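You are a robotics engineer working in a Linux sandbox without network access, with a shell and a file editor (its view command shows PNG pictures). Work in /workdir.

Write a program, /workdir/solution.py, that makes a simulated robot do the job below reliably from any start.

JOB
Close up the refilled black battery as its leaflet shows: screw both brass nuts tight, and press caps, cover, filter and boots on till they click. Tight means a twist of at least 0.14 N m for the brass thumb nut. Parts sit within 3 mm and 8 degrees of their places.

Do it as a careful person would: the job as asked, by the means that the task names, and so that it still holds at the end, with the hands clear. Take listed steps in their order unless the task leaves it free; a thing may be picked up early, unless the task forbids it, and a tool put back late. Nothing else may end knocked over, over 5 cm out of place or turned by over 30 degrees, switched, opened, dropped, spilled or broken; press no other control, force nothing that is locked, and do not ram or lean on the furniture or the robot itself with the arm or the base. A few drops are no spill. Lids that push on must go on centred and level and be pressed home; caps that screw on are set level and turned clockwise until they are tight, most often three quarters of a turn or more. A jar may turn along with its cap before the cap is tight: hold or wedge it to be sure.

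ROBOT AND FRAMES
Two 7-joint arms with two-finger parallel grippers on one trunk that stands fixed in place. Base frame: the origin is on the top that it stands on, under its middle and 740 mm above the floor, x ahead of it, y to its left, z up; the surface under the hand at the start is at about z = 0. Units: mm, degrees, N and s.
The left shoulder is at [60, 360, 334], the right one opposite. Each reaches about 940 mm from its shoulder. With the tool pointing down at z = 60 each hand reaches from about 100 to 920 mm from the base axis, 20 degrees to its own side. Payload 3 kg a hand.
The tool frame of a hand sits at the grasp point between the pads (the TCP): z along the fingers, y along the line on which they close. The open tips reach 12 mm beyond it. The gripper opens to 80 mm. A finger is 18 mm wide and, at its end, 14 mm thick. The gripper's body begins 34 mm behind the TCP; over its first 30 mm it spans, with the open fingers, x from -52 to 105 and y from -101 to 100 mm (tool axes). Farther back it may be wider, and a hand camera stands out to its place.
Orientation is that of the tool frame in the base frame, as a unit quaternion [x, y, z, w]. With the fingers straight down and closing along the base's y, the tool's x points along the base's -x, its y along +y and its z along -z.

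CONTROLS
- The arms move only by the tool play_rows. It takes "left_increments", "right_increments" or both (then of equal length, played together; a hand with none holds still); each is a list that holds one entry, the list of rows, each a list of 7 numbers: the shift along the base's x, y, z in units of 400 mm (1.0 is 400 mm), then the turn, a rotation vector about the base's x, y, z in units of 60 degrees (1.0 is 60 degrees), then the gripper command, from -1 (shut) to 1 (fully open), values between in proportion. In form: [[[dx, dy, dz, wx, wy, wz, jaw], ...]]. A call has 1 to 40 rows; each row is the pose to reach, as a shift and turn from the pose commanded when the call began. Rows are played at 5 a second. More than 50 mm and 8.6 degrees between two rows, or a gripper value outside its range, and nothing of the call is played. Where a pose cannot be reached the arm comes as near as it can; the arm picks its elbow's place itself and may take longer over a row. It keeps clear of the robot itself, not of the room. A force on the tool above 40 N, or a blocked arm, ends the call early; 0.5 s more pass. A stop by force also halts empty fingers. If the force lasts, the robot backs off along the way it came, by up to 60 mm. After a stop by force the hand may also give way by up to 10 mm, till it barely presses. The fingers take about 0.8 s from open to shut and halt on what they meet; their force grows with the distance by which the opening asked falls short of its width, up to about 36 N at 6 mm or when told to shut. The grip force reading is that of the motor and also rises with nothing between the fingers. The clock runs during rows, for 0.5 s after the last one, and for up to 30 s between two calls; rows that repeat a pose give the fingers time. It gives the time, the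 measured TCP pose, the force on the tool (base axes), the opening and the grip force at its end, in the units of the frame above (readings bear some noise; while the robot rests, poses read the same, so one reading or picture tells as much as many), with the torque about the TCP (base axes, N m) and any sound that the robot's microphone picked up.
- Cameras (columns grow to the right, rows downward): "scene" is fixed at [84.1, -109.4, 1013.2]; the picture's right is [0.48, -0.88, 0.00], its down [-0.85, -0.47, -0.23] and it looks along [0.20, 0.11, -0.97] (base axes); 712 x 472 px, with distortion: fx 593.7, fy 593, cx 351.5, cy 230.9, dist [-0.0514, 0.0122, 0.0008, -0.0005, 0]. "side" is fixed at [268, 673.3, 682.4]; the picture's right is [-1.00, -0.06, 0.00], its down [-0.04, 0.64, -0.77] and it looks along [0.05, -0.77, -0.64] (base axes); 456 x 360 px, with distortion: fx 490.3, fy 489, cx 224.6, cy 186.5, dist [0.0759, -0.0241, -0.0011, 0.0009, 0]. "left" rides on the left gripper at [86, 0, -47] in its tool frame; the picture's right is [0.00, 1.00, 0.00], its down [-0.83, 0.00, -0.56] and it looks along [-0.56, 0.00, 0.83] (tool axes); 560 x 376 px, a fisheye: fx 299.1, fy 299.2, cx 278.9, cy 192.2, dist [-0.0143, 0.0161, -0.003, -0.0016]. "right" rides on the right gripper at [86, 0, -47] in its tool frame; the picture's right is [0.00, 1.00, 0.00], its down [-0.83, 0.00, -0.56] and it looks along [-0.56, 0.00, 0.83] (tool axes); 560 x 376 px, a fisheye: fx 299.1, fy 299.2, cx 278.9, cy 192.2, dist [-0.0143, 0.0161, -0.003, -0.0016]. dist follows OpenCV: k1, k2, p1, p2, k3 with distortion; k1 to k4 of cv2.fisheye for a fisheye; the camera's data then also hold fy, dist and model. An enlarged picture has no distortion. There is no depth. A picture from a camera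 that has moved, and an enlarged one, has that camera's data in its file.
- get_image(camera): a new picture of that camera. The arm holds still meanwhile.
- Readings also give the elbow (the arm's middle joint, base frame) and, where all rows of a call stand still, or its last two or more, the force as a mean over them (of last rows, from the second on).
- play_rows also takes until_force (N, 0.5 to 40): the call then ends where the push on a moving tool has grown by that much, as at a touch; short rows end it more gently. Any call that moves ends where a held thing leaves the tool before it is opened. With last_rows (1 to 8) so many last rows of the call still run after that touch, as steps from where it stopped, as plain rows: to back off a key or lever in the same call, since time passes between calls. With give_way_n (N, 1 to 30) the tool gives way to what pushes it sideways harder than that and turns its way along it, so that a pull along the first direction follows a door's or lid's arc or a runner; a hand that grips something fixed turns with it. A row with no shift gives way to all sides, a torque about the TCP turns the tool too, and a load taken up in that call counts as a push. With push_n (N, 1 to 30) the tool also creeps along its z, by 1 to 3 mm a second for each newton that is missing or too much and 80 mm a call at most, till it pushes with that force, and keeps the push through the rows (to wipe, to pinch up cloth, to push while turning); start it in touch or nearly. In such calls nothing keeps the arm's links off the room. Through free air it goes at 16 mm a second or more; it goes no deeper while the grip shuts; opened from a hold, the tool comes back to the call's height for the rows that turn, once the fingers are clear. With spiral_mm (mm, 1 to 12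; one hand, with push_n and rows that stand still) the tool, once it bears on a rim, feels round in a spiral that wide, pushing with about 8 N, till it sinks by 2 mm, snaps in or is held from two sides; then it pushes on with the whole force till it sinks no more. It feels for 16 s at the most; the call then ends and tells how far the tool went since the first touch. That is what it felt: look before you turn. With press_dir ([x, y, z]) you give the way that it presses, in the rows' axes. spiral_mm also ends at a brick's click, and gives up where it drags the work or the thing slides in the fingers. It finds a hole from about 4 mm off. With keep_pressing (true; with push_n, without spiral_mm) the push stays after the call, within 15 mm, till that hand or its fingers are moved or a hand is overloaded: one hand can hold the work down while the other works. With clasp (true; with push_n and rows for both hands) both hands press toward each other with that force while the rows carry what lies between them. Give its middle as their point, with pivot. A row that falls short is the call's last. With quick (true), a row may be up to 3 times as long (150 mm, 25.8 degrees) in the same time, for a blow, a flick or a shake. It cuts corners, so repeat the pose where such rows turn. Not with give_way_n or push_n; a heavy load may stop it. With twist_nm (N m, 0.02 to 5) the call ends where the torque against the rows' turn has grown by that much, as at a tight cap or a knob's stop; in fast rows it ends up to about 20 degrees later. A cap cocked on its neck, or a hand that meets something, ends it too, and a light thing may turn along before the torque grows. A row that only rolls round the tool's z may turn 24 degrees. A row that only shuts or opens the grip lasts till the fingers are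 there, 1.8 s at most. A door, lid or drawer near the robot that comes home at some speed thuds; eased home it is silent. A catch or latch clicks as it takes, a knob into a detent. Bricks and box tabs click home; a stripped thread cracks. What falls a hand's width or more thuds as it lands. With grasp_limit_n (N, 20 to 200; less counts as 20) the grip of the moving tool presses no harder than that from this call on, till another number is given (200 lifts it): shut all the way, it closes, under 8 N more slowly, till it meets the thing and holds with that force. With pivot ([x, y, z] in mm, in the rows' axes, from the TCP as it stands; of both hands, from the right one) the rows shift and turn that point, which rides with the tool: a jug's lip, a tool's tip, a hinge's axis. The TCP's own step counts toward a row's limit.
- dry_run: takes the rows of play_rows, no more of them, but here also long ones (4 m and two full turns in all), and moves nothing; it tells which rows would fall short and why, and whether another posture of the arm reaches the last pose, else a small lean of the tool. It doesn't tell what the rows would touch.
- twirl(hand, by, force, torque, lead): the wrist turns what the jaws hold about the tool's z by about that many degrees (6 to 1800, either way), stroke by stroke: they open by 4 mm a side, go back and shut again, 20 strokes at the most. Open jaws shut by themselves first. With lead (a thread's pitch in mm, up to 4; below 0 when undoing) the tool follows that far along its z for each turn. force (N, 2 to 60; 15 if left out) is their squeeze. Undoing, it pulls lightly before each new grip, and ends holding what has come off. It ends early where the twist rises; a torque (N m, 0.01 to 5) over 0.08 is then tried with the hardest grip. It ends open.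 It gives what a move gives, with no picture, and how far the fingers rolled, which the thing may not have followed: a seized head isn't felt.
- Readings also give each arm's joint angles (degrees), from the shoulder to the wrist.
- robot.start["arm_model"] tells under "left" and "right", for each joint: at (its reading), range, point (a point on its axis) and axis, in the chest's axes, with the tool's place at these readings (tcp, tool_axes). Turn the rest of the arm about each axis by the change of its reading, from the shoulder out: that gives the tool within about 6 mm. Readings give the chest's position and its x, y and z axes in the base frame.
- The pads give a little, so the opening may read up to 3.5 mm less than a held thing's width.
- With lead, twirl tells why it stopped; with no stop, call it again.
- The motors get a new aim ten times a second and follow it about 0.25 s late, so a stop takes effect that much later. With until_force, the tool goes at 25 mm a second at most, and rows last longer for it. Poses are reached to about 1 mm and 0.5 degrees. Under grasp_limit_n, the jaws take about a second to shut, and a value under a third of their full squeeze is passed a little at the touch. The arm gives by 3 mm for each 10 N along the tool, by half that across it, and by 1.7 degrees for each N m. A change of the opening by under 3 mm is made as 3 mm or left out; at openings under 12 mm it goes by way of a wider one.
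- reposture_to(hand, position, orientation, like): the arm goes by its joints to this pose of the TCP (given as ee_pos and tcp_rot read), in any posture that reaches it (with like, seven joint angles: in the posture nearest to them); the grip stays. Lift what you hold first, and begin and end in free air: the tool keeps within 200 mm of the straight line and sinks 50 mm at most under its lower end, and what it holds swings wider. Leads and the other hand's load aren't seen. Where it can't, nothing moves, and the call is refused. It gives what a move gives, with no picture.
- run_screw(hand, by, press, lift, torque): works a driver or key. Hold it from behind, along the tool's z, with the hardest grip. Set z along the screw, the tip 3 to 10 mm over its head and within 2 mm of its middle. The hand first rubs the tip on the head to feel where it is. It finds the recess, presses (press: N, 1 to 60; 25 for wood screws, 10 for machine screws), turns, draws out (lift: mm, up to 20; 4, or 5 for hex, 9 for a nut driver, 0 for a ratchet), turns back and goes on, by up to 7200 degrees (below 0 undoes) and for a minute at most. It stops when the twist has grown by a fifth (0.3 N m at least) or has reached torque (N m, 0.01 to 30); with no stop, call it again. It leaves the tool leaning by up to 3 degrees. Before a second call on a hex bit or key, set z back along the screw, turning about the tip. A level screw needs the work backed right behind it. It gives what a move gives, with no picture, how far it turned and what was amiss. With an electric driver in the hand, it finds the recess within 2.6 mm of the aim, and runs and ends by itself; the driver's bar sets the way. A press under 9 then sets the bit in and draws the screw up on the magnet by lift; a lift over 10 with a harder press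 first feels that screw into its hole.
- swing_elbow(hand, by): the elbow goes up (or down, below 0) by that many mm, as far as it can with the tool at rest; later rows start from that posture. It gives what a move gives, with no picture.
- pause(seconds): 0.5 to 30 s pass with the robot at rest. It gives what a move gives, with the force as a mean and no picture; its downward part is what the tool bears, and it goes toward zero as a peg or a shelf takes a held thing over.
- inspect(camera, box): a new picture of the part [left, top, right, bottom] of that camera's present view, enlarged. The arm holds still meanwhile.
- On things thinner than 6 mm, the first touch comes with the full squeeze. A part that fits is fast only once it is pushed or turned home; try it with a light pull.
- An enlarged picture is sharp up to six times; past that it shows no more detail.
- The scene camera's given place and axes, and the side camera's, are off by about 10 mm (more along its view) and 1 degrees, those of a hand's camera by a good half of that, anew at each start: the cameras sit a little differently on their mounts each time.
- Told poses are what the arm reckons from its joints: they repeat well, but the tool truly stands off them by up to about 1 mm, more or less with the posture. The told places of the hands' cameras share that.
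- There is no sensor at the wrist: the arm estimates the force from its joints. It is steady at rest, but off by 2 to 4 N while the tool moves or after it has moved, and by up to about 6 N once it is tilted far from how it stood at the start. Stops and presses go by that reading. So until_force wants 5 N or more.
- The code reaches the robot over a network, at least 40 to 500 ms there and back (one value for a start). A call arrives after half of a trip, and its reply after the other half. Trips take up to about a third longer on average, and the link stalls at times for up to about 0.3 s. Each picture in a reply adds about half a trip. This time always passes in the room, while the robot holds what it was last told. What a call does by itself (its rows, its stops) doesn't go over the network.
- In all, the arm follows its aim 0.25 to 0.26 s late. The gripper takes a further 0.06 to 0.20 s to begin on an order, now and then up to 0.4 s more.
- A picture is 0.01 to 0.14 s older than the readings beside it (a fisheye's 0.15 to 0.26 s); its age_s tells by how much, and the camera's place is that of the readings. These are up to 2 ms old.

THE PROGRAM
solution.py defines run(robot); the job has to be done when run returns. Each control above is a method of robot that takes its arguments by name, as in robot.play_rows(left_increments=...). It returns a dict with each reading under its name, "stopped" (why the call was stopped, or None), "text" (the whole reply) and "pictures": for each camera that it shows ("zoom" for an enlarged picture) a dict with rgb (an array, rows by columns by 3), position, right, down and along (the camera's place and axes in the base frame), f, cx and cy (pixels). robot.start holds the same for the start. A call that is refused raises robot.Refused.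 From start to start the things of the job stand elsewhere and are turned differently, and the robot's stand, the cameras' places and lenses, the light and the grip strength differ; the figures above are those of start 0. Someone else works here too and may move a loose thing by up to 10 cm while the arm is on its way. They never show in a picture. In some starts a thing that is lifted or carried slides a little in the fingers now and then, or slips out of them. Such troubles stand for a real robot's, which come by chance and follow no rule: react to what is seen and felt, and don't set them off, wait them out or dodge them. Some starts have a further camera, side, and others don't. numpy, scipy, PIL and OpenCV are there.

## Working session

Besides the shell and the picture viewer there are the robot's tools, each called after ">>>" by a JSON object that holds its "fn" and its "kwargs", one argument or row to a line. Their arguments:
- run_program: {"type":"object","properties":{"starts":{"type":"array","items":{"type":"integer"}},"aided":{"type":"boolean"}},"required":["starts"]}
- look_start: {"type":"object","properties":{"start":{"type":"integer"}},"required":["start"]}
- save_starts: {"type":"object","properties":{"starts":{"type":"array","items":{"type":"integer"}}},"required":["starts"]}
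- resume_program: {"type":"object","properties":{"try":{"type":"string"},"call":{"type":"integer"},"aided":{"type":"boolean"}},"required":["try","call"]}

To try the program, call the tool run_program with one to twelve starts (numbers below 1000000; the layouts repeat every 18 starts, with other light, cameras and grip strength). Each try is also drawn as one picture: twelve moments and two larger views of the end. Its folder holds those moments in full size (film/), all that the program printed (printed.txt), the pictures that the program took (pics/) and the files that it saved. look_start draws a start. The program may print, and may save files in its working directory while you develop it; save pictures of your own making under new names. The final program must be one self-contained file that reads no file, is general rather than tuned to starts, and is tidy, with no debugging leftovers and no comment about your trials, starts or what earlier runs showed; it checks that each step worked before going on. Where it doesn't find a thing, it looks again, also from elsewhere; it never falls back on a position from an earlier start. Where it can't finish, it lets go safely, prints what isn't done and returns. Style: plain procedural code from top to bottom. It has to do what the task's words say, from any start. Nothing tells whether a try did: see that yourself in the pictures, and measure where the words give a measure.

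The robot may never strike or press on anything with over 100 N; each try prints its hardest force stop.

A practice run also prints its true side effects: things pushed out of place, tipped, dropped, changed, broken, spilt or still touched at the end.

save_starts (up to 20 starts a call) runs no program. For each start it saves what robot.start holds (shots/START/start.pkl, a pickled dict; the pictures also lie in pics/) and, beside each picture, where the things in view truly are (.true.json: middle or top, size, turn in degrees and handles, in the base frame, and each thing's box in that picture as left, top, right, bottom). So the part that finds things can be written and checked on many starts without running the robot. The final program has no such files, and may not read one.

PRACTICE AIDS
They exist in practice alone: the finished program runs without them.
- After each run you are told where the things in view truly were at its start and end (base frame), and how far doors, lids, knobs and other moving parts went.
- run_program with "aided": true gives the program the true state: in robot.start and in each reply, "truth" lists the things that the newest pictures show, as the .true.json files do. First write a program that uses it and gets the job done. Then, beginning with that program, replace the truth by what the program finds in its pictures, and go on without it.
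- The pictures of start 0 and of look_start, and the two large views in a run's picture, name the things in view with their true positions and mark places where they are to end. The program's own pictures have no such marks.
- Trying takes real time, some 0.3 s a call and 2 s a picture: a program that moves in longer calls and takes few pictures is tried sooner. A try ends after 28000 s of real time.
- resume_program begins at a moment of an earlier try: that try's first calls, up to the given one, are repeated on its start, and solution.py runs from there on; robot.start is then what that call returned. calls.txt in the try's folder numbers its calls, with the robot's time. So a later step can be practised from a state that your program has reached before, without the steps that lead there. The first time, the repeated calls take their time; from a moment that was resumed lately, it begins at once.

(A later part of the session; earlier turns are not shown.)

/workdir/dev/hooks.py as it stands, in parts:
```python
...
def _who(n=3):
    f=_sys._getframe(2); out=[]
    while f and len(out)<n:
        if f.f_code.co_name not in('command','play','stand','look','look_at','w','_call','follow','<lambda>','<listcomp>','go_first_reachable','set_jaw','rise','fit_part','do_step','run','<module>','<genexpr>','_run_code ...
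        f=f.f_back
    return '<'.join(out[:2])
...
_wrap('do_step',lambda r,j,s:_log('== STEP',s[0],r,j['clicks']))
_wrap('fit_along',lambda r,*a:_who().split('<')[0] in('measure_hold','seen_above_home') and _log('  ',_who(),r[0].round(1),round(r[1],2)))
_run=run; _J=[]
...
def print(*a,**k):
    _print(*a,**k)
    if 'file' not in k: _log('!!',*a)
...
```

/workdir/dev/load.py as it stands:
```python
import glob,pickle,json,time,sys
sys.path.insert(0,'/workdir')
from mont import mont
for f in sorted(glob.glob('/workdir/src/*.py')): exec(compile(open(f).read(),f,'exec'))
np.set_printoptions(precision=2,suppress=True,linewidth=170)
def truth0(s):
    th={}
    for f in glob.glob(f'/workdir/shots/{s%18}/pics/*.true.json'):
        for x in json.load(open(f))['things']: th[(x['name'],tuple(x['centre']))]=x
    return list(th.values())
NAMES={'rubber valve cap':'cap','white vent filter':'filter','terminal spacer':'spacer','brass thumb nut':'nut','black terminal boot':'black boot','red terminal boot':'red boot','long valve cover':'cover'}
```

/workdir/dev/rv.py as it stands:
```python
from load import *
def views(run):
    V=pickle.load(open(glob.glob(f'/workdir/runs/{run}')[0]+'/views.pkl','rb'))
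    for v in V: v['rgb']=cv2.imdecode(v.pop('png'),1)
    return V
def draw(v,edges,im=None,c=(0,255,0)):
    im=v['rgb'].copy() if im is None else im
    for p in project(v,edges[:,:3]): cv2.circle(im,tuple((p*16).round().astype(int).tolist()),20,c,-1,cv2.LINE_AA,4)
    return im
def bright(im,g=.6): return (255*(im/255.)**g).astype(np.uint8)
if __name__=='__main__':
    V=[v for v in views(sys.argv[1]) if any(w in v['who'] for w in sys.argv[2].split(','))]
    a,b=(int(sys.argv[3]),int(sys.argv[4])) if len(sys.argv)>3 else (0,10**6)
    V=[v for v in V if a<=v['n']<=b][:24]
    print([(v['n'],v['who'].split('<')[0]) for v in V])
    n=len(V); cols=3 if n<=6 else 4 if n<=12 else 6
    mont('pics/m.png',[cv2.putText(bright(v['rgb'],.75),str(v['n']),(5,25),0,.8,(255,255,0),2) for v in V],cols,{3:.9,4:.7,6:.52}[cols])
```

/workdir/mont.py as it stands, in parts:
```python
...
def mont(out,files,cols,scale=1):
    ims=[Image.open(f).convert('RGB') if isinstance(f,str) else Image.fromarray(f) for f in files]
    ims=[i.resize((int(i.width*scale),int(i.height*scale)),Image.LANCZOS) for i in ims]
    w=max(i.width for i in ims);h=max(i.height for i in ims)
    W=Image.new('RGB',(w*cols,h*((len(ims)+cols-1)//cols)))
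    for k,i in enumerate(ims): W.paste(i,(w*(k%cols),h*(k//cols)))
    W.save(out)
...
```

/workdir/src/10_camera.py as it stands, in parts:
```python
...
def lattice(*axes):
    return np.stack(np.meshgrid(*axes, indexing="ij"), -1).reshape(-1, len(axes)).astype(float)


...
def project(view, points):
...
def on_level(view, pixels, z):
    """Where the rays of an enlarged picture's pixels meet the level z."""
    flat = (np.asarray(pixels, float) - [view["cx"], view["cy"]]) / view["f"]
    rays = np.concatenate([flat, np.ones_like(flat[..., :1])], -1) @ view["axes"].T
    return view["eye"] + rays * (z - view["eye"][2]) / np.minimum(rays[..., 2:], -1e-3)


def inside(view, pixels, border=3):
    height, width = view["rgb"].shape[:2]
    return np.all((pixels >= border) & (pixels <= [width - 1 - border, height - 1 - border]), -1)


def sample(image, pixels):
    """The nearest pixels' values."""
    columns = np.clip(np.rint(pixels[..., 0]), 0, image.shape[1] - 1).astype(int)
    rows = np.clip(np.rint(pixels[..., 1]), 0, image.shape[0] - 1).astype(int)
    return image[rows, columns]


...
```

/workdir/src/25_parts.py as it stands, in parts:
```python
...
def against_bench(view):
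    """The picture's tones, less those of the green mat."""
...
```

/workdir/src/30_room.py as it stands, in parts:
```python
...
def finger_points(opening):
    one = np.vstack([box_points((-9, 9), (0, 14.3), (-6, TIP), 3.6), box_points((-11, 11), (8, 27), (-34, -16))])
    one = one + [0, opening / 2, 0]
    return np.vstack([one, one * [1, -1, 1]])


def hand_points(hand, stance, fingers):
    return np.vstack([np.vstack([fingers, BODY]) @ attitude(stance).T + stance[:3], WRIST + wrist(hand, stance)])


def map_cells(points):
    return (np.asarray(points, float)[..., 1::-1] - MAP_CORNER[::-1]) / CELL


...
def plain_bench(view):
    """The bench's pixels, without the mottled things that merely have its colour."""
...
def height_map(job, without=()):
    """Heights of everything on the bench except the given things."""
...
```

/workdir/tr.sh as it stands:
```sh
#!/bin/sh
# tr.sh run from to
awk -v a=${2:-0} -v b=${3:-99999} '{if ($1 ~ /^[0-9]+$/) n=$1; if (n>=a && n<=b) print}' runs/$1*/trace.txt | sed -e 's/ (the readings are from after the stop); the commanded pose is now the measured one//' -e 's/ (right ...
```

```bash
cd /workdir; for r in 012_start12 012_start14 012_start9 012_start5; do echo $r; ./tr.sh $r 0 9999 330 | grep -E "LIMIT|passed its|pop|thud|crack|twirl|left the|!!" | cut -d' ' -f1,3- | sed "s/{'by': //;s/screw_tight twirl//"; done; ./tr.sh 012_start14 | grep -B48 "STEP cover" | grep -E "press<|press  |bring_in|let_go"
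```

```text
012_start12
77 press<_run_module_as_main  r [278.0,38.2,95.7] F [-2.2,-2.3,2.9] Tz 0.11 w 13.3 27.3  heard: snap | row 12: the force on the tool passed its limit at 74 N
!! the cap is no longer where it was seen
!! the cap is no longer where it was seen
!! the cap is no longer where it was seen
!! the cap is no longer where it was seen
!! done: cap,cap,cover,filter,spacer,spacer,nut,nut,black boot,red boot
012_start14
126 press<_run_module_as_main  r [278.6,-8.0,95.8] F [1.7,-1.1,-0.4] Tz 0.12 w 13.3 31.2  row 10: the force on the tool passed its limit at 102 N
!! CLICK cover
289 press<_run_module_as_main  l [330.2,-20.2,106.6] F [0.3,1.6,1.0] Tz 0.15 w 14.8 33.0  heard: snap | row 15: the force on the tool passed its limit at 46 N
359 screw_tight<_run_module_as_main twirl r [328.3,40.5,119.4] F [0.1,-0.7,0.0] Tz 0.1 w 28.1 0.0 900} fingers rolled: 900.0 | strokes: 7
360 screw_tight<_run_module_as_main twirl r [328.1,40.5,116.0] F [0.5,0.9,-0.9] Tz 0.1 w 28.1 0.0 900} fingers rolled: 900.0 | strokes: 7
361 screw_tight<_run_module_as_main twirl r [328.1,40.1,114.6] F [1.9,1.3,0.3] Tz 0.12 w 27.3 0.1 900} fingers rolled: 900.0 | strokes: 7
362 screw_tight<_run_module_as_main twirl r [328.3,40.5,114.7] F [0.8,-0.6,-2.7] Tz 0.0 w 27.8 0.1 900} fingers rolled: 415.0 | strokes: 8 | stopped: the twist at the wrist rose to the torque asked for
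363 screw_tight<_run_module_as_main twirl r [328.1,40.4,114.8] F [2.5,-0.8,0.7] Tz -0.02 w 28.1 0.0 90} fingers rolled: 90.0 | strokes: 2
388 screw_tight<_run_module_as_main twirl l [328.4,-81.7,120.5] F [-0.6,0.2,-0.7] Tz 0.07 w 28.4 0.0 900} fingers rolled: 900.0 | strokes: 6
389 screw_tight<_run_module_as_main twirl l [328.6,-81.9,117.8] F [-0.6,0.5,-1.4] Tz 0.12 w 28.4 0.1 900} fingers rolled: 900.0 | strokes: 6
390 screw_tight<_run_module_as_main twirl l [327.8,-82.1,117.4] F [-0.1,1.1,0.1] Tz 0.26 w 28.1 0.1 900} fingers rolled: 414.0 | strokes: 5 | stopped: it turns too hard,or the strokes slip,at about 0.23 N m
391 screw_tight<_run_module_as_main twirl l [327.4,-80.5,118.0] F [-0.9,-0.3,-0.9] Tz 0.05 w 28.4 0.1 90} fingers rolled: 90.0 | strokes: 2
401 pick_up<fetch  l [417.5,-137.5,24.3] F [-0.8,1.3,-1.1] Tz 0.19 w 22.9 2.2  row 2: the held thing left the tool; the commanded pose is now the measured one
!! battery is closed up.
012_start9
409 press_on_top<_run_module_as_main  l [224.3,-56.6,106.7] F [0.4,-1.9,0.5] Tz -0.05 w 0.0 0.1  row 6: LIMIT
!! CLICK cover
458 press<_run_module_as_main  l [264.0,-1.3,105.9] F [1.6,-1.2,3.1] Tz 0.11 w 14.8 40.6  heard: snap | row 13: the force on the tool passed its limit at 45 N
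547 screw_tight<_run_module_as_main twirl l [203.4,-8.1,120.2] F [-0.2,-0.7,0.0] Tz 0.02 w 28.0 0.0 900} fingers rolled: 900.0 | strokes: 7
548 screw_tight<_run_module_as_main twirl l [203.4,-8.0,118.1] F [1.2,0.1,1.6] Tz 0.15 w 28.0 0.0 900} fingers rolled: 900.0 | strokes: 7
549 screw_tight<_run_module_as_main twirl l [204.6,-8.1,117.3] F [-0.2,-0.4,-0.5] Tz -0.03 w 27.8 0.1 900} fingers rolled: 457.0 | strokes: 5 | stopped: the twist at the wrist rose to the torque asked for
550 screw_tight<_run_module_as_main twirl l [203.8,-8.6,118.3] F [-0.7,-0.3,-0.9] Tz -0.07 w 28.0 0.1 90} fingers rolled: 90.0 | strokes: 2
633 screw_tight<_run_module_as_main twirl r [325.9,4.0,119.6] F [0.6,-0.9,-1.2] Tz 0.19 w 28.2 0.0 900} fingers rolled: 900.0 | strokes: 7
634 screw_tight<_run_module_as_main twirl r [325.6,3.5,117.8] F [0.1,-0.5,-2.1] Tz 0.03 w 28.0 0.0 900} fingers rolled: 900.0 | strokes: 7
635 screw_tight<_run_module_as_main twirl r [325.5,3.6,116.4] F [-0.1,-0.7,-1.8] Tz 0.19 w 27.8 0.0 900} fingers rolled: 513.0 | strokes: 6 | stopped: the twist at the wrist rose to the torque asked for
636 screw_tight<_run_module_as_main twirl r [326.1,3.0,116.2] F [0.7,0.2,-1.3] Tz 0.21 w 28.0 0.2 90} fingers rolled: 90.0 | strokes: 2
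649 pick_up<fetch  l [127.5,4.4,23.8] F [0.2,0.6,0.6] Tz 0.15 w 21.0 5.8  row 2: the held thing left the tool; the commanded pose is now the measured one
676 pick_up<fetch  r [308.5,185.0,23.9] F [0.3,-0.5,-1.3] Tz 0.25 w 20.8 4.5  row 2: the held thing left the tool; the commanded pose is now the measured one
!! battery is closed up.
012_start5
159 lower<pick_up  l [288.1,163.8,43.5] F [0.2,0.0,0.9] Tz 0.2 w 23.5 0.2  row 13: the force on the tool passed its limit at 49 N
!! the hand met something on its way down
!! CLICK cover
319 press<_run_module_as_main  l [344.2,-72.6,106.6] F [-1.0,0.7,0.7] Tz 0.29 w 14.8 31.2  heard: snap | row 22: the force on the tool passed its limit at 46 N
388 screw_tight<_run_module_as_main twirl l [283.5,-71.6,120.1] F [-1.0,0.6,0.7] Tz 0.22 w 28.1 0.0 900} fingers rolled: 900.0 | strokes: 7
389 screw_tight<_run_module_as_main twirl l [283.0,-70.5,117.0] F [-1.7,0.1,0.3] Tz 0.28 w 28.0 0.0 900} fingers rolled: 900.0 | strokes: 7
390 screw_tight<_run_module_as_main twirl l [283.2,-69.3,117.5] F [-1.9,1.4,1.1] Tz 0.36 w 27.9 0.0 900} fingers rolled: 525.0 | strokes: 6 | stopped: the twist at the wrist rose to the torque asked for
391 screw_tight<_run_module_as_main twirl l [283.4,-68.8,118.0] F [-0.5,0.4,0.7] Tz 0.02 w 28.1 0.0 90} fingers rolled: 90.0 | strokes: 2
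417 screw_tight<_run_module_as_main twirl l [405.5,-73.1,119.9] F [-0.9,-0.7,0.0] Tz 0.17 w 28.0 0.1 900} fingers rolled: 900.0 | strokes: 6
418 screw_tight<_run_module_as_main twirl l [404.4,-72.1,118.1] F [-0.4,0.0,0.4] Tz -0.02 w 28.0 0.0 900} fingers rolled: 900.0 | strokes: 7
419 screw_tight<_run_module_as_main twirl l [403.8,-71.1,119.7] F [-0.2,0.4,0.4] Tz 0.08 w 27.9 0.0 900} fingers rolled: 900.0 | strokes: 7
420 screw_tight<_run_module_as_main twirl l [401.7,-71.1,124.3] F [-0.7,1.2,1.9] Tz 0.21 w 27.9 0.0 900} fingers rolled: 900.0 | strokes: 7
421 screw_tight<_run_module_as_main twirl l [404.2,-74.4,127.2] F [-2.3,0.0,1.1] Tz 0.15 w 0.0 24.1 900} fingers rolled: 231.0 | strokes: 3 | stopped: the grip shut on nothing
422 screw_tight<_run_module_as_main twirl l [404.2,-74.4,127.2] F [-2.1,0.0,1.2] Tz 0.15 w 0.0 24.5 90} fingers rolled: 0.0 | strokes: 0 | stopped: the jaws are shut,and hold nothing
497 pick_up<fetch  l [293.6,85.7,23.7] F [-0.8,0.2,0.9] Tz 0.4 w 23.0 1.0  row 2: the held thing left the tool; the commanded pose is now the measured one
!! battery is closed up.
224 411.0 go_over_seat<bring_in  r [278.6,-20.5,157.2] F [1.0,0.3,-2.6] Tz -0.04 w 43.2 32.9  
225 413.6 sight_battery<bring_in  r [233.7,-20.9,172.5] F [1.9,0.8,-1.2] Tz -0.01 w 43.2 33.0  
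227 416.3 bring_in<_run_module_as_main  r [278.4,-21.1,172.2] F [-0.5,0.2,-1.1] Tz 0.04 w 43.2 33.0  
228 419.4 bring_in<_run_module_as_main  r [278.6,-20.8,130.0] F [1.7,-0.4,0.0] Tz 0.07 w 43.2 32.9  
   measure_hold<bring_in [0. 0. 0.] 0.83
230 422.5 bring_in<_run_module_as_main  r [279.1,-20.3,115.4] F [-0.5,0.0,0.3] Tz 0.12 w 43.2 32.5  
231 427.2 bring_in<_run_module_as_main  r [279.1,-20.5,96.7] F [0.4,-0.5,4.6] Tz -0.09 w 43.2 32.7  
232 428.8 bring_in<_run_module_as_main  r [279.1,-20.5,96.7] F [0.3,-0.6,4.6] Tz -0.1 w 43.2 32.9  
234 432.9 press<_run_module_as_main  r [278.8,-20.5,95.4] F [0.3,-0.5,0.6] Tz 0.04 w 43.2 32.4  heard: snap | row 10: TOUCH
235 434.6 let_go<_run_module_as_main  r [279.2,-20.7,95.3] F [2.3,-0.2,-1.3] Tz 0.0 w 47.3 0.1  
240 447.3 press<press_on_top  r [278.7,24.4,107.0] F [-1.0,-0.3,2.0] Tz 0.01 w 0.0 22.8  row 11: TOUCH
245 460.0 press<press_on_top  r [279.3,-65.7,107.0] F [-0.3,-0.6,3.6] Tz 0.1 w 0.0 22.6  row 5: TOUCH
250 471.7 press<press_on_top  r [279.7,-20.9,107.1] F [-0.4,0.3,2.8] Tz 0.03 w 0.0 22.4  row 8: TOUCH
256 486.3 press<press_on_top  r [279.0,39.0,106.8] F [0.3,-2.4,4.1] Tz 0.07 w 0.0 22.9  row 12: TOUCH
262 501.8 press<press_on_top  r [279.1,-80.7,107.2] F [0.1,-1.3,2.5] Tz -0.03 w 0.0 22.0  row 5: TOUCH
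```

```bash
cd /workdir && sed -i "s/'_run_code'/'_run_code','_run_module_as_main'/" dev/hooks.py && sed -i "s/s\/stopped in row\/row\/;/s\/stopped in row\/row\/;s\/<_run_module_as_main\/\/;/" tr.sh; for r in 012_start12 012_start14 012_start9 012_start5; do echo $r; ./tr.sh $r | grep -E "measure_hold|seen_above|STEP" | sed 's/measure_hold<pick_up/p/;s/measure_hold<bring_in/b/;s/seen_above_home/H/;s/== STEP//;s/True.*/;/' | tr -s ' ' | tr -d '\n' | sed 's/;/\n/g;s/\[ /[/g'; done; ./tr.sh 012_start5 100 | grep -E "  battery|STEP" | cut -c1-50 | tr -s ' ' | uniq | tail -26; ./tr.sh 012_start5 308 320;  ./tr.sh 012_start5 150 160; python3 dev/rv.py 012_start12 sight 150 200
```

```text
012_start12
 p [-0. 0.1 -0.6] 0.93 b [0. 0.1 0. ] 0.8979 113.0 H r [279.1,39.0,135.9] F [0.3,0.0,0.2] Tz 0.01 w 23.5 0.1  H [-1.3 0. -0.6] 0.84 cap 
 p [-0. 0. -0.4] 0.93 b [0. 0. 0.] 0.89103 154.0 H r [276.7,15.1,135.9] F [0.3,0.2,0.7] Tz 0.05 w 23.5 0.2  H [-0.3 0. -0. ] 0.82 cap 
 p [-0. 0.1 -0.6] 0.91 b [-0. 0.1 -0. ] 0.89127 191.7 H r [277.9,-7.7,136.2] F [-0.5,0.8,0.0] Tz 0.0 w 23.2 0.1  H [-0. 0. 0.] 0.86 cap 
 p [-0. 0. -0.6] 0.91 b [0. -0. 0.] 0.84151 231.8 H r [276.0,-33.5,136.1] F [0.7,0.2,1.2] Tz 0.01 w 23.5 0.0  H [-0.4 0. -0.1] 0.89 cap 
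 cap False 4012_start14
 p [-0. 0. -0.6] 0.91 b [0. 0.1 0. ] 0.7580 140.9 H r [279.7,38.2,135.3] F [0.1,0.7,-0.8] Tz 0.01 w 23.5 0.1  H [-0.6 -0. 0.3] 0.86 cap 
 p [-0. 0. -0.7] 0.82 b [-0. 0.1 -0. ] 0.75104 185.2 H r [278.0,15.3,135.9] F [0.6,1.1,-2.2] Tz 0.03 w 23.2 0.0  H [-0. 0. -0.3] 0.84 cap 
 p [-0. 0.1 -0.8] 0.86 b [-0. -0.1 -3.3] 0.48134 242.3 H r [278.3,-6.6,135.5] F [0.5,-1.1,-2.0] Tz -0.08 w 0.0 23.6  H [-0.2 0. 0.5] 0.86 cap 
 p [-0. 0.1 -0.7] 0.82 b [0. 0.1 0. ] 0.82158 286.1 H r [279.1,-33.3,135.5] F [-0.9,0.2,-1.9] Tz -0.06 w 23.5 0.1  H [-0.6 -0. 0.3] 0.89 cap 
 p [-0. 0. -0.9] 0.75 b [-0. 0. -0.] 0.77188 343.9 H r [278.5,-55.4,135.7] F [0.9,-0.4,-2.8] Tz -0.02 w 0.0 23.3  H [-0.1 -0. -0. ] 0.86 cap 
 p [-0. 0.1 -0.2] 0.84 b [-0. 0.1 -0. ] 0.86212 388.1 H r [279.2,-78.6,135.5] F [1.2,-0.5,-1.7] Tz -0.03 w 23.2 0.0  H [-0. 0. 0.] 0.8 cap 
 p [-0. 0.1 -0.5] 0.7 b [0. 0. 0.] 0.83264 504.9 H r [279.5,-80.1,139.7] F [1.9,0.0,-0.7] Tz -0.04 w 0.0 23.0  H [0.9 0. -0.5] 0.73 cover 
 p [0. -0. 0.1] 0.61 b [-0. 0.1 -0.1] 0.66291 560.9 H l [330.5,-20.1,148.9] F [-0.2,-0.4,0.0] Tz -0.03 w 24.9 0.1  H [-0. -0.1 0.1] 0.71 filter 
 p [-0. 0. -0.4] 0.71 b [0. 0. 0.1] 0.78313 601.8 H l [327.8,40.7,147.1] F [-0.8,0.4,1.0] Tz 0.1 w 22.9 0.1  H [-0. 0. -0.] 0.85 spacer 
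 p [-0. 0. -0.4] 0.76 b [-0. 0.1 -0. ] 0.72338 653.4 H r [329.1,-82.0,147.8] F [1.3,1.1,-0.8] Tz 0.16 w 22.9 0.1  H [-0.1 -0. 0.3] 0.69 spacer 
 p [-0. 0. -0.5] 0.88 b [-0. 0. -0.] 0.85364 947.7 H r [327.7,40.4,158.2] F [0.1,-0.1,-0.1] Tz -0.11 w 28.1 0.1  H [-0. -0.2 0.7] 0.89 nut 
 p [-0. 0.1 -0.4] 0.85 b [0. 0.1 0. ] 0.82392 1159.6 H l [328.1,-80.7,158.1] F [-1.2,-0.2,0.0] Tz 0.11 w 28.4 0.1  H [0. 0. 1.1] 0.86 nut 
 p [-0. -0.1 -0.3] 0.84 b [-0. 0. -0.] 0.77416 1206.7 H l [328.0,-82.3,164.2] F [-0.5,0.0,0.1] Tz 0.2 w 34.8 0.0  H [-0.1 -0. 0.5] 0.86 black boot 
 p [0. -0.1 0.1] 0.95 b [-0. -0. -0.] 0.95440 1254.9 H l [326.9,40.8,163.8] F [1.3,0.4,-0.9] Tz 0.15 w 35.1 0.0  H [0.1 0.1 -0.3] 0.89 red boot 
012_start9
 p [0. -0.1 0.1] 0.95 b [0. -0.1 0. ] 0.9381 126.8 H l [210.5,-58.4,135.8] F [0.0,-2.7,-1.9] Tz -0.15 w 23.0 0.0  H [0. -0. 0.8] 0.95 cap 
 p [0. -0.1 0.2] 0.98 b [0. -0. 1.] 0.95105 167.6 H l [233.1,-54.9,135.8] F [0.4,0.8,-0.5] Tz -0.03 w 23.2 0.0  H [-0. 0.2 0.9] 0.95 cap 
 p [-0. 0.1 -0. ] 0.91 b [-0. 0.1 -0. ] 0.91135 224.1 H r [258.5,-53.9,135.8] F [-0.2,0.3,-3.0] Tz 0.07 w 23.0 0.1  H [-0. 0. 0.3] 0.95 cap 
 p [0. 0.2 0. ] 0.95 p [-0. 0.1 -0.6] 0.98 b [0. 0. 0.] 0.91259 361.9 H r [281.9,-51.4,136.4] F [-0.1,-0.9,-2.5] Tz 0.02 w 23.2 0.2  H [0. -0.3 -0.1] 0.95 cap 
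 p [0. 0.1 0.2] 1.0 p [0. -0.1 0.4] 1.0 b [-0. -0.1 -0. ] 0.89324 487.3 H l [304.4,-49.5,135.7] F [0.0,-1.7,0.2] Tz -0.1 w 23.2 0.0  H [-0. 0.2 0.2] 0.93 cap 
 p [0. -0.1 -0.2] 1.0 p [-0. -0.1 -0.2] 0.93 b [0. -0.1 0.1] 0.91382 579.9 H l [328.2,-47.1,135.5] F [0.3,-0.7,-1.5] Tz -0.09 w 23.2 0.1  H [-0. 0.1 0.4] 0.95 cap 
 p [0. -0.1 0.4] 0.82 b [-0. -0.1 -0.4] 0.7436 696.2 H l [328.7,-46.5,139.0] F [1.5,-1.9,0.2] Tz 0.0 w 0.0 0.1  H [-0.1 1.4 0.1] 0.73 cover 
 p [0. 0. 0.7] 0.75 b [0. -0. 0.] 0.75460 735.4 H l [264.7,-1.6,148.5] F [-0.5,-1.8,-0.7] Tz -0.03 w 24.8 0.1  H [0. -0. 0.4] 0.84 filter 
 p [-0. -0. -0.1] 0.59 b [0. -0.1 2.1] 0.74483 778.5 H l [203.3,-8.0,147.1] F [0.2,-0.2,0.0] Tz 0.15 w 23.0 0.0  H [-0. -0.1 1.9] 0.72 spacer 
 p [-0. -0.3 -0.1] 0.84 p [-0. -0.1 -0.1] 0.82 b [0. -0.1 0. ] 0.85526 856.0 H l [324.5,3.2,147.6] F [-0.6,-2.5,0.9] Tz -0.03 w 23.0 0.0  H [-0. 0.1 0.7] 0.84 spacer 
 p [0. -0.1 0. ] 0.82 b [-0. -0.1 -0. ] 0.82551 1061.8 H l [204.1,-8.4,157.7] F [0.1,0.5,-0.6] Tz -0.06 w 28.0 0.1  H [1. 0.2 1. ] 0.94 nut 
 p [-0. 0.3 -0.1] 0.91 p [-0. 0.1 -0.2] 0.78 b [-0. 0.1 -0. ] 0.76637 1337.3 H r [325.9,2.9,157.6] F [0.5,-0.2,-2.6] Tz 0.18 w 28.0 0.1  H [0.2 0.3 -0.2] 0.9 nut 
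 p [0. -0. 4.4] 0.89 b [0. -0.1 0. ] 0.91664 1388.7 H l [324.9,3.7,163.9] F [0.6,-1.1,-2.3] Tz -0.02 w 34.8 0.1  H [-0. 0. 0.3] 0.84 black boot 
 p [0. 0. 4.5] 0.95 b [-0. 0. -0.1] 0.95691 1439.1 H r [204.4,-8.9,164.3] F [0.2,0.8,-2.8] Tz 0.06 w 35.5 0.1  H [-0.2 -0.3 -0.2] 0.96 red boot 
012_start5
 p [-0. 0. -0.2] 0.93 b [-0. 0.1 -0. ] 0.8481 136.7 H l [284.2,-121.3,135.8] F [0.3,-1.3,1.0] Tz 0.1 w 23.7 0.1  H [0. 0.3 0.2] 0.95 cap 
 p [-0. 0. -0.1] 0.95 b [0. 0. 0.] 0.91105 180.1 H l [307.7,-121.1,136.1] F [-1.2,0.7,-0.6] Tz 0.06 w 23.5 0.1  H [0. 0.5 0.3] 0.91 cap 
 p [0. 0. 0.1] 0.93 b [0. 0. 0.] 0.84129 223.0 H l [332.1,-122.4,135.6] F [-1.1,0.1,0.1] Tz 0.12 w 23.5 0.1  H [0. 0.1 0.2] 0.98 cap 
 p [-0. 0. -0.1] 0.89 b [-0. 0. -0.] 0.84153 267.9 H l [356.6,-122.3,135.6] F [0.3,0.1,1.1] Tz 0.03 w 23.5 0.0  H [0. 0.2 -0.2] 0.84 cap 
 p [-0. 0. -0.1] 0.89 b [-0. 0. -0.] 0.95189 337.1 H l [377.8,-122.6,136.2] F [0.6,1.5,0.0] Tz 0.18 w 23.2 0.1  H [0. 0.2 0.2] 0.96 cap 
 p [0. 0. 0.1] 0.93 b [0. -0. 0.] 0.91243 442.8 H l [402.7,-124.4,135.7] F [0.3,0.3,1.8] Tz 0.15 w 23.4 0.0  H [0. 0.4 0. ] 0.8 cap 
 p [-0. 0. -0.3] 0.66 b [-0. -0.1 -0.1] 0.74297 570.8 H l [403.8,-123.0,139.5] F [-0.6,0.9,0.7] Tz 0.13 w 0.0 22.7  H [0. 0.5 0.5] 0.49 cover 
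 p [-0. -0.1 -0. ] 0.75 b [0. -0.1 0. ] 0.66321 614.9 H l [344.1,-73.4,148.7] F [0.0,1.5,-1.0] Tz 0.02 w 24.9 0.1  H [0.4 -0.5 0.5] 0.71 filter 
 p [-0. -0. -0.2] 0.82 b [-0. 0. -0.] 0.84343 654.9 H l [283.4,-72.2,147.7] F [-1.6,1.5,0.7] Tz -0.09 w 22.8 0.1  H [0. 0. -0.4] 0.79 spacer 
 p [0. -0.1 0.2] 0.85 b [-0. -0. -0.] 0.87365 695.1 H l [406.0,-74.0,147.9] F [-0.6,2.0,-0.2] Tz -0.06 w 23.0 0.0  H [-0. 0. 0.] 0.75 spacer 
 p [-0. -0. -0.1] 0.93 b [0. -0.1 0. ] 0.93392 909.6 H l [283.4,-68.8,157.7] F [-1.1,1.9,0.9] Tz 0.11 w 28.1 0.0  H [-0.2 0. 3.4] 0.65 nut 
 p [-0. -0. -0.3] 0.79 b [0. -0.1 0. ] 0.82423 1230.8 H l [404.4,-73.7,158.2] F [-0.8,0.1,0.7] Tz 0.08 w 27.0 0.1  H [0.1 1.4 -4.4] 0.31 nut 
 p [-0. 0. -1.1] 0.77 b [0. 0. 0.2] 0.82456 1294.2 H l [399.9,-60.1,163.3] F [0.4,-0.1,-0.1] Tz 0.15 w 35.6 0.0  H [-0. 0. 0.2] 0.73 black boot 
 p [0.2 -0.1 -0.2] 1.0 p [-0. 0. -0.2] 0.84 b [0. 0.1 0. ] 0.89512 1400.3 H l [276.7,-67.3,164.2] F [0.6,-0.2,1.7] Tz 0.07 w 35.1 0.2  H [0. 0.2 0.1] 0.89 red boot 
== STEP cap True 5
 battery [ 343.88 -103.08 0.16 358.95] 0.88 2
 battery [ 343.88 -103.17 -0.39 359.05] 0.88 2
 battery [ 342.96 -102.91 0.4 358.95] 0.9 25
 battery [ 343.07 -103.81 0.3 358.83] 0.92 8
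 battery [ 344.2 -103.87 0.41 358.97] 0.95 1
== STEP cap True 6
 battery [ 343.56 -103.3 0.8 359.18] 0.96 2
== STEP cover True 7
 battery [ 343.66 -103.05 0.91 359.12] 0.88 2
== STEP filter True 8
 battery [ 343.72 -103.11 0.99 359.09] 0.93 1
== STEP spacer True 8
 battery [ 344.71 -103.36 0.33 358.97] 0.98 1
== STEP spacer True 8
 battery [ 343.78 -102.97 0.81 359.09] 0.92 1
== STEP nut True 8
 battery [ 343.58 -101.56 0.63 357.98] 0.92 1
== STEP nut True 8
 battery [339.45 -97.69 0.55 361.22] 0.33 110
 battery [339.5 -93.52 0.75 3.01] 0.95 144
 battery [340.28 -94.22 0.4 3.02] 0.99 111
== STEP black boot True 9
 battery [ 62.09 -80.51 2.56 111.19] 0.12 138
 battery [339.61 -93.79 0.84 3.28] 0.97 107
== STEP red boot True 10
310 592.8 go_over_seat<bring_in  l [344.3,-72.2,164.9] F [-2.0,-0.4,1.3] Tz 0.15 w 14.8 31.0  
  chose (1.8,'left',[344.0,-72.0,111.0,-141.0,0.0],[64,10,-7,134,2,36,-86])
  battery [ 343.66 -103.05    0.91  359.12] 0.88 202
312 595.3 bring_in  l [344.3,-72.2,164.8] F [-2.0,-0.3,1.3] Tz 0.14 w 14.8 30.9  
313 598.0 bring_in  l [344.4,-71.3,134.3] F [-1.9,0.3,0.5] Tz 0.52 w 14.8 31.1  
   measure_hold<bring_in [ 0.  -0.1  0. ] 0.66
315 600.8 bring_in  l [344.1,-71.3,120.7] F [-0.7,0.9,1.3] Tz 0.24 w 14.8 31.3  
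316 603.5 bring_in  l [344.5,-71.9,114.7] F [-1.5,1.4,5.7] Tz 0.29 w 14.8 30.9  
317 605.3 bring_in  l [344.4,-72.2,113.6] F [-4.4,3.9,14.2] Tz 0.42 w 14.8 31.3  
318 606.6 _run_module_as_main  l [344.4,-72.2,113.5] F [-4.3,3.9,14.0] Tz 0.42 w 14.8 31.2  
319 611.8 press  l [344.2,-72.6,106.6] F [-1.0,0.7,0.7] Tz 0.29 w 14.8 31.2  heard: snap | row 22: the force on the tool passed its limit at 46 N
320 613.2 let_go  l [344.2,-72.6,106.6] F [-0.8,0.3,0.7] Tz 0.3 w 24.9 0.0  
150 260.5 _run_module_as_main  l [356.5,-123.2,97.9] F [0.0,0.9,5.1] Tz 0.37 w 13.4 29.0  
151 265.0 press  l [356.6,-122.5,95.9] F [-0.4,-0.3,3.0] Tz 0.24 w 13.4 28.5  heard: snap | row 18: TOUCH
152 266.5 let_go  l [356.6,-122.4,95.9] F [-0.1,-0.3,2.2] Tz 0.24 w 23.5 0.0  
153 267.9 seen_above_home  l [356.6,-122.3,135.6] F [0.3,0.1,1.1] Tz 0.03 w 23.5 0.0  
   seen_above_home [ 0.   0.2 -0.2] 0.84
== STEP cap True 4
156 272.6 fetch  l [288.5,164.5,97.0] F [-1.7,1.1,-0.2] Tz 0.28 w 23.5 0.0  
  chose (3.6,'left',[289.0,165.0,17.0,-50.0,0.0],[38,-7,3,174,1,14,-10])
157 273.9 pick_up<fetch  l [288.5,164.5,97.0] F [-1.7,1.2,-0.1] Tz 0.28 w 23.5 0.3  
  sight cap [289. 163.] 0.89
159 277.9 lower<pick_up  l [288.1,163.8,43.5] F [0.2,0.0,0.9] Tz 0.2 w 23.5 0.2  row 13: the force on the tool passed its limit at 49 N
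!! cap: the hand met something on its way down
160 280.0 recover  l [287.1,164.5,169.7] F [-1.9,-0.6,-1.4] Tz 0.03 w 23.5 0.0  
[(161, 'sight'), (164, 'sight'), (174, 'sight'), (177, 'sight'), (187, 'sight'), (190, 'sight'), (200, 'sight')]
```

View /workdir/pics/m.png

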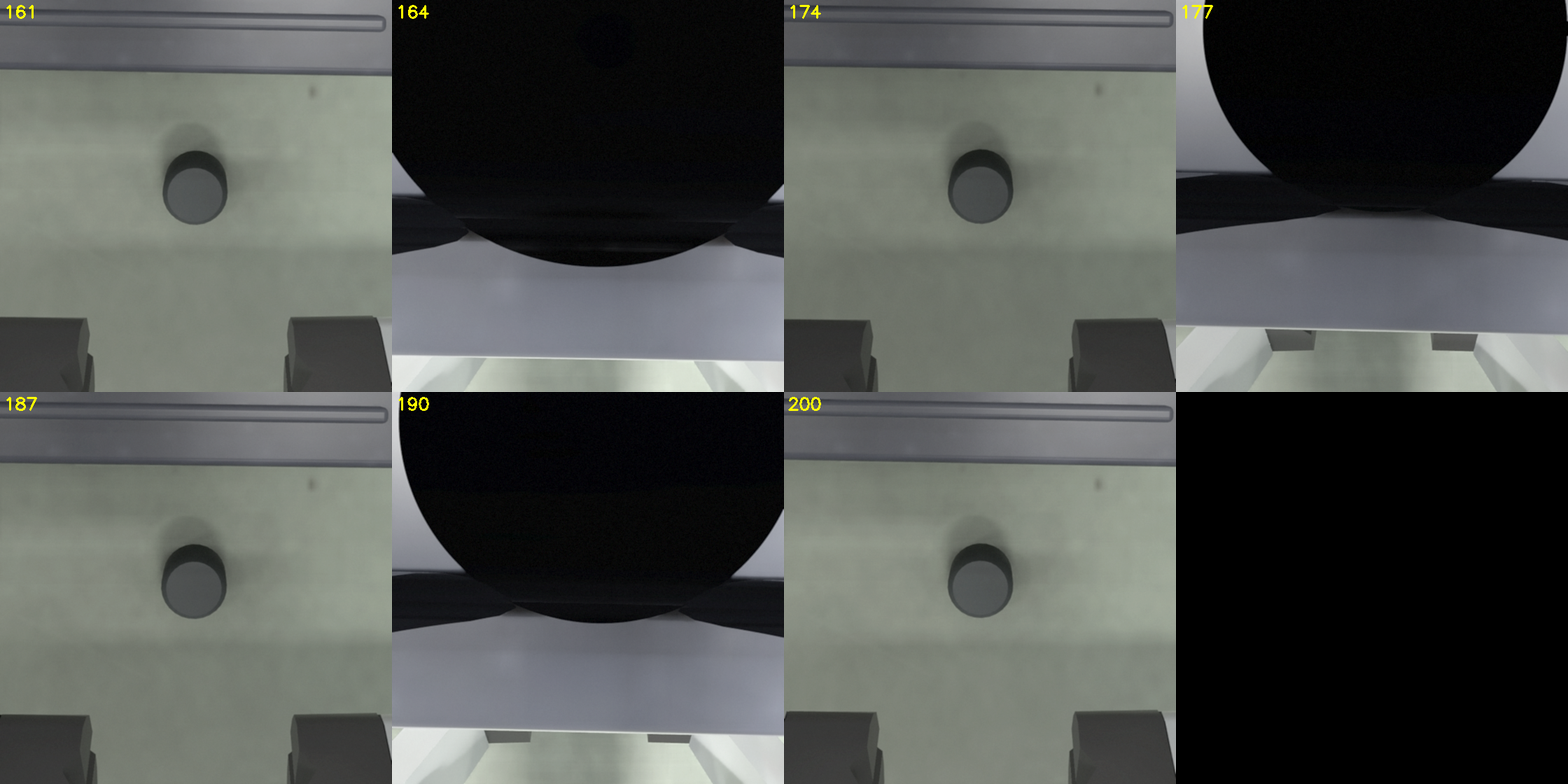

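```bash
cd /workdir && cat > dev/jm.py <<'E'
from rv import *
def loadjob(run):
    job=pickle.load(open(glob.glob(f'/workdir/runs/{run}')[0]+'/job.pkl','rb')); return job
def drawmap(H,pts=None,c=None,r=200):
    im=cv2.applyColorMap(np.clip(H*.9,0,255).astype(np.uint8),cv2.COLORMAP_TURBO)[:,:,::-1].copy(); im[H==0]=255
    if pts is not None:
        for u,w in map_cells(pts).round().astype(int): im[w,u]=0
    if c is not None:
        u,w=map_cells(c).astype(int); k=r//2; im=im[max(0,w-k):w+k,max(0,u-k):u+k]
        return cv2.resize(im[::-1,::-1],(560,560),interpolation=cv2.INTER_NEAREST)
    return im[::-1,::-1][60:-50,110:-90]
E
cat > /tmp/a.py <<'E'
import sys; sys.path.insert(0,'/workdir/dev')
from jm import *
job=loadjob('012_start5'); H=height_map(job); st=np.array([288,164,43.5,-50,0.])
P=hand_points('left',st,finger_points(23)); ims=[drawmap(H,P[P[:,2]<130],st[:2])]
V=views('012_start5')
for v in V:
    if 'look_down' in v['who'] and v['n']<170 and v.get('model')!='fisheye' and inside(v,project(v,[260,230,50]),60): print(v['n'],v['eye']); ims.append(draw(v,P[P[:,2]<100]))
mont('pics/m.png',ims[:3],3,1)
E
python3 /tmp/a.py; ./tr.sh 012_start5 160 175
```

```text
13 [282.59 290.64 481.38]
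25 [273.12  58.66 481.67]
164 [291.3  162.8  481.48]
160 280.0 recover  l [287.1,164.5,169.7] F [-1.9,-0.6,-1.4] Tz 0.03 w 23.5 0.0  
162 283.7 look_down<recover  l [327.7,145.6,392.7] F [-0.2,1.9,1.8] Tz 0.35 w 23.5 0.0  
  chose (0.4,'left',[328.0,145.0,393.0,-24.0,34.0],[18,-16,15,125,8,105,7])
163 285.6 look_down<recover  l [327.7,145.5,392.6] F [-0.1,1.8,1.8] Tz 0.34 w 79.9 0.3  
167 294.0 fetch  l [293.8,-103.5,189.2] F [-0.2,0.2,0.7] Tz 0.23 w 79.9 0.0  
168 297.8 fetch  l [278.9,-216.5,97.0] F [-0.3,-0.1,0.3] Tz 0.24 w 79.9 0.0  
  chose (4.5,'left',[280.0,-217.0,17.0,-250.0,0.0],[36,38,35,110,-31,42,-161])
169 299.5 pick_up<fetch  l [278.9,-216.4,97.0] F [-0.3,-0.1,0.3] Tz 0.24 w 23.2 0.0  
  sight cap [ 280.3 -216.6] 0.84
171 304.4 lower<pick_up  l [280.3,-216.3,26.3] F [-1.7,1.1,0.8] Tz 0.25 w 23.2 0.1  
172 306.5 lower<pick_up  l [280.1,-216.4,17.3] F [-1.0,1.5,0.0] Tz 0.18 w 23.2 0.1  
  sight cap [ 280.4 -215.9] 0.91
174 308.6 pick_up<fetch  l [280.1,-216.4,17.4] F [-1.0,1.5,-0.1] Tz 0.18 w 12.9 1.8  
175 310.6 pick_up<fetch  l [280.1,-215.9,97.2] F [-1.2,0.7,1.4] Tz 0.21 w 12.9 1.4  
   measure_hold<pick_up [-0.   0.  -0.1] 0.89
```

View /workdir/pics/m.png

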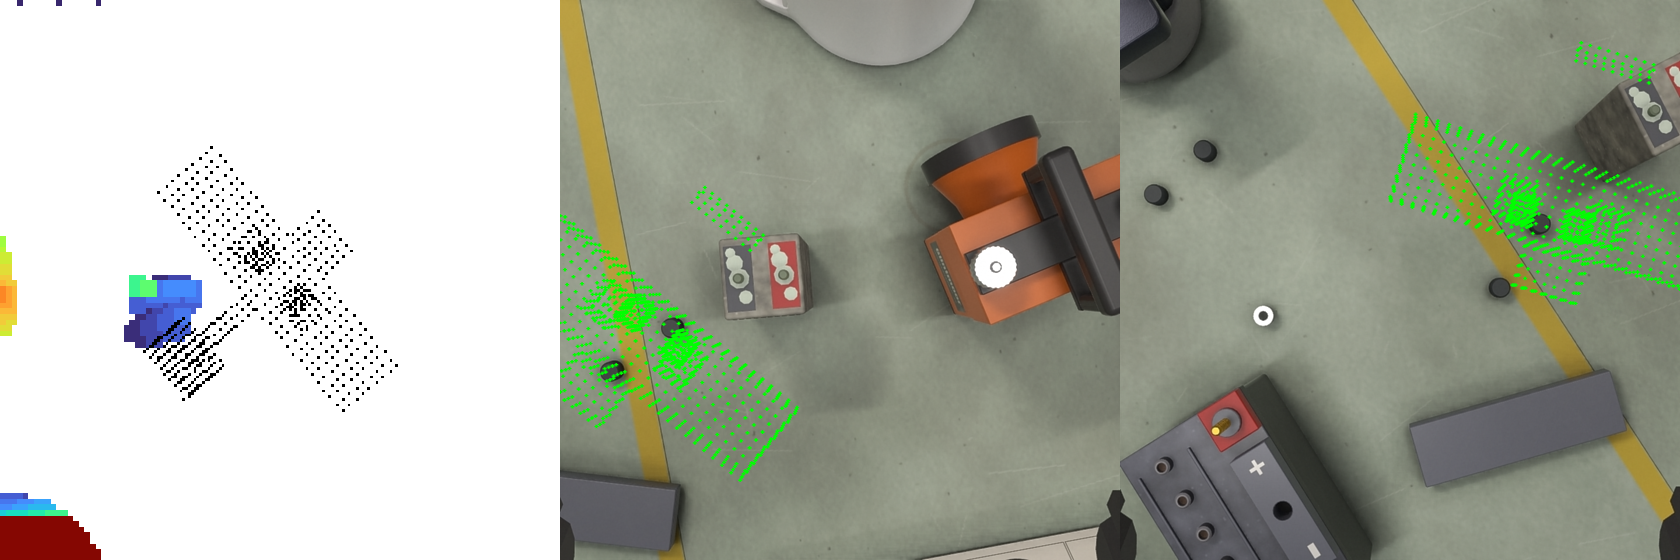

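```bash
cd /workdir && cat > /tmp/a.py <<'E'
import sys; sys.path.insert(0,'/workdir/dev')
from jm import *
V=[v for v in views('012_start5') if 'look_down' in v['who'] and 'calib' not in v['who']]
v=[v for v in V if v['n']==13][0]; c=on_level(v,[202,277],106); print(c)
P=lattice(np.arange(-18,19,4),np.arange(-18,19,4),np.arange(2,100,10))+[*c[:2],0]; ims=[]
for v in V:
    uv=project(v,P); m=plain_bench(v); f=(inside(v,uv)&sample(m,uv)).mean()
    if f>0.01:
        print(v['n'],v.get('model'),v['eye'],f); u,w=np.clip(uv.mean(0).astype(int),50,[509,325]); b=v['rgb'].copy(); b[m]=b[m]*.5+[120,0,120]; sl=np.s_[w-50:w+50,u-50:u+50]; ims.append(np.hstack([v['rgb'][sl],b[sl]]))
        print(np.median(sample(against_bench(v),uv[sample(m,uv)]),0))
mont('pics/m.png',ims,3,2.5)
E
python3 /tmp/a.py
```

```text
[268.73 246.72 106.  ]
40 fisheye [ 277.9  -288.57  480.97] 0.011
[-0.57 -0.02  0.07]
44 fisheye [ 438.58 -298.23  481.17] 0.396
[-0.53 -0.03  0.08]
214 fisheye [ 277.65 -298.59  481.77] 0.019
[-0.56 -0.02  0.07]
```

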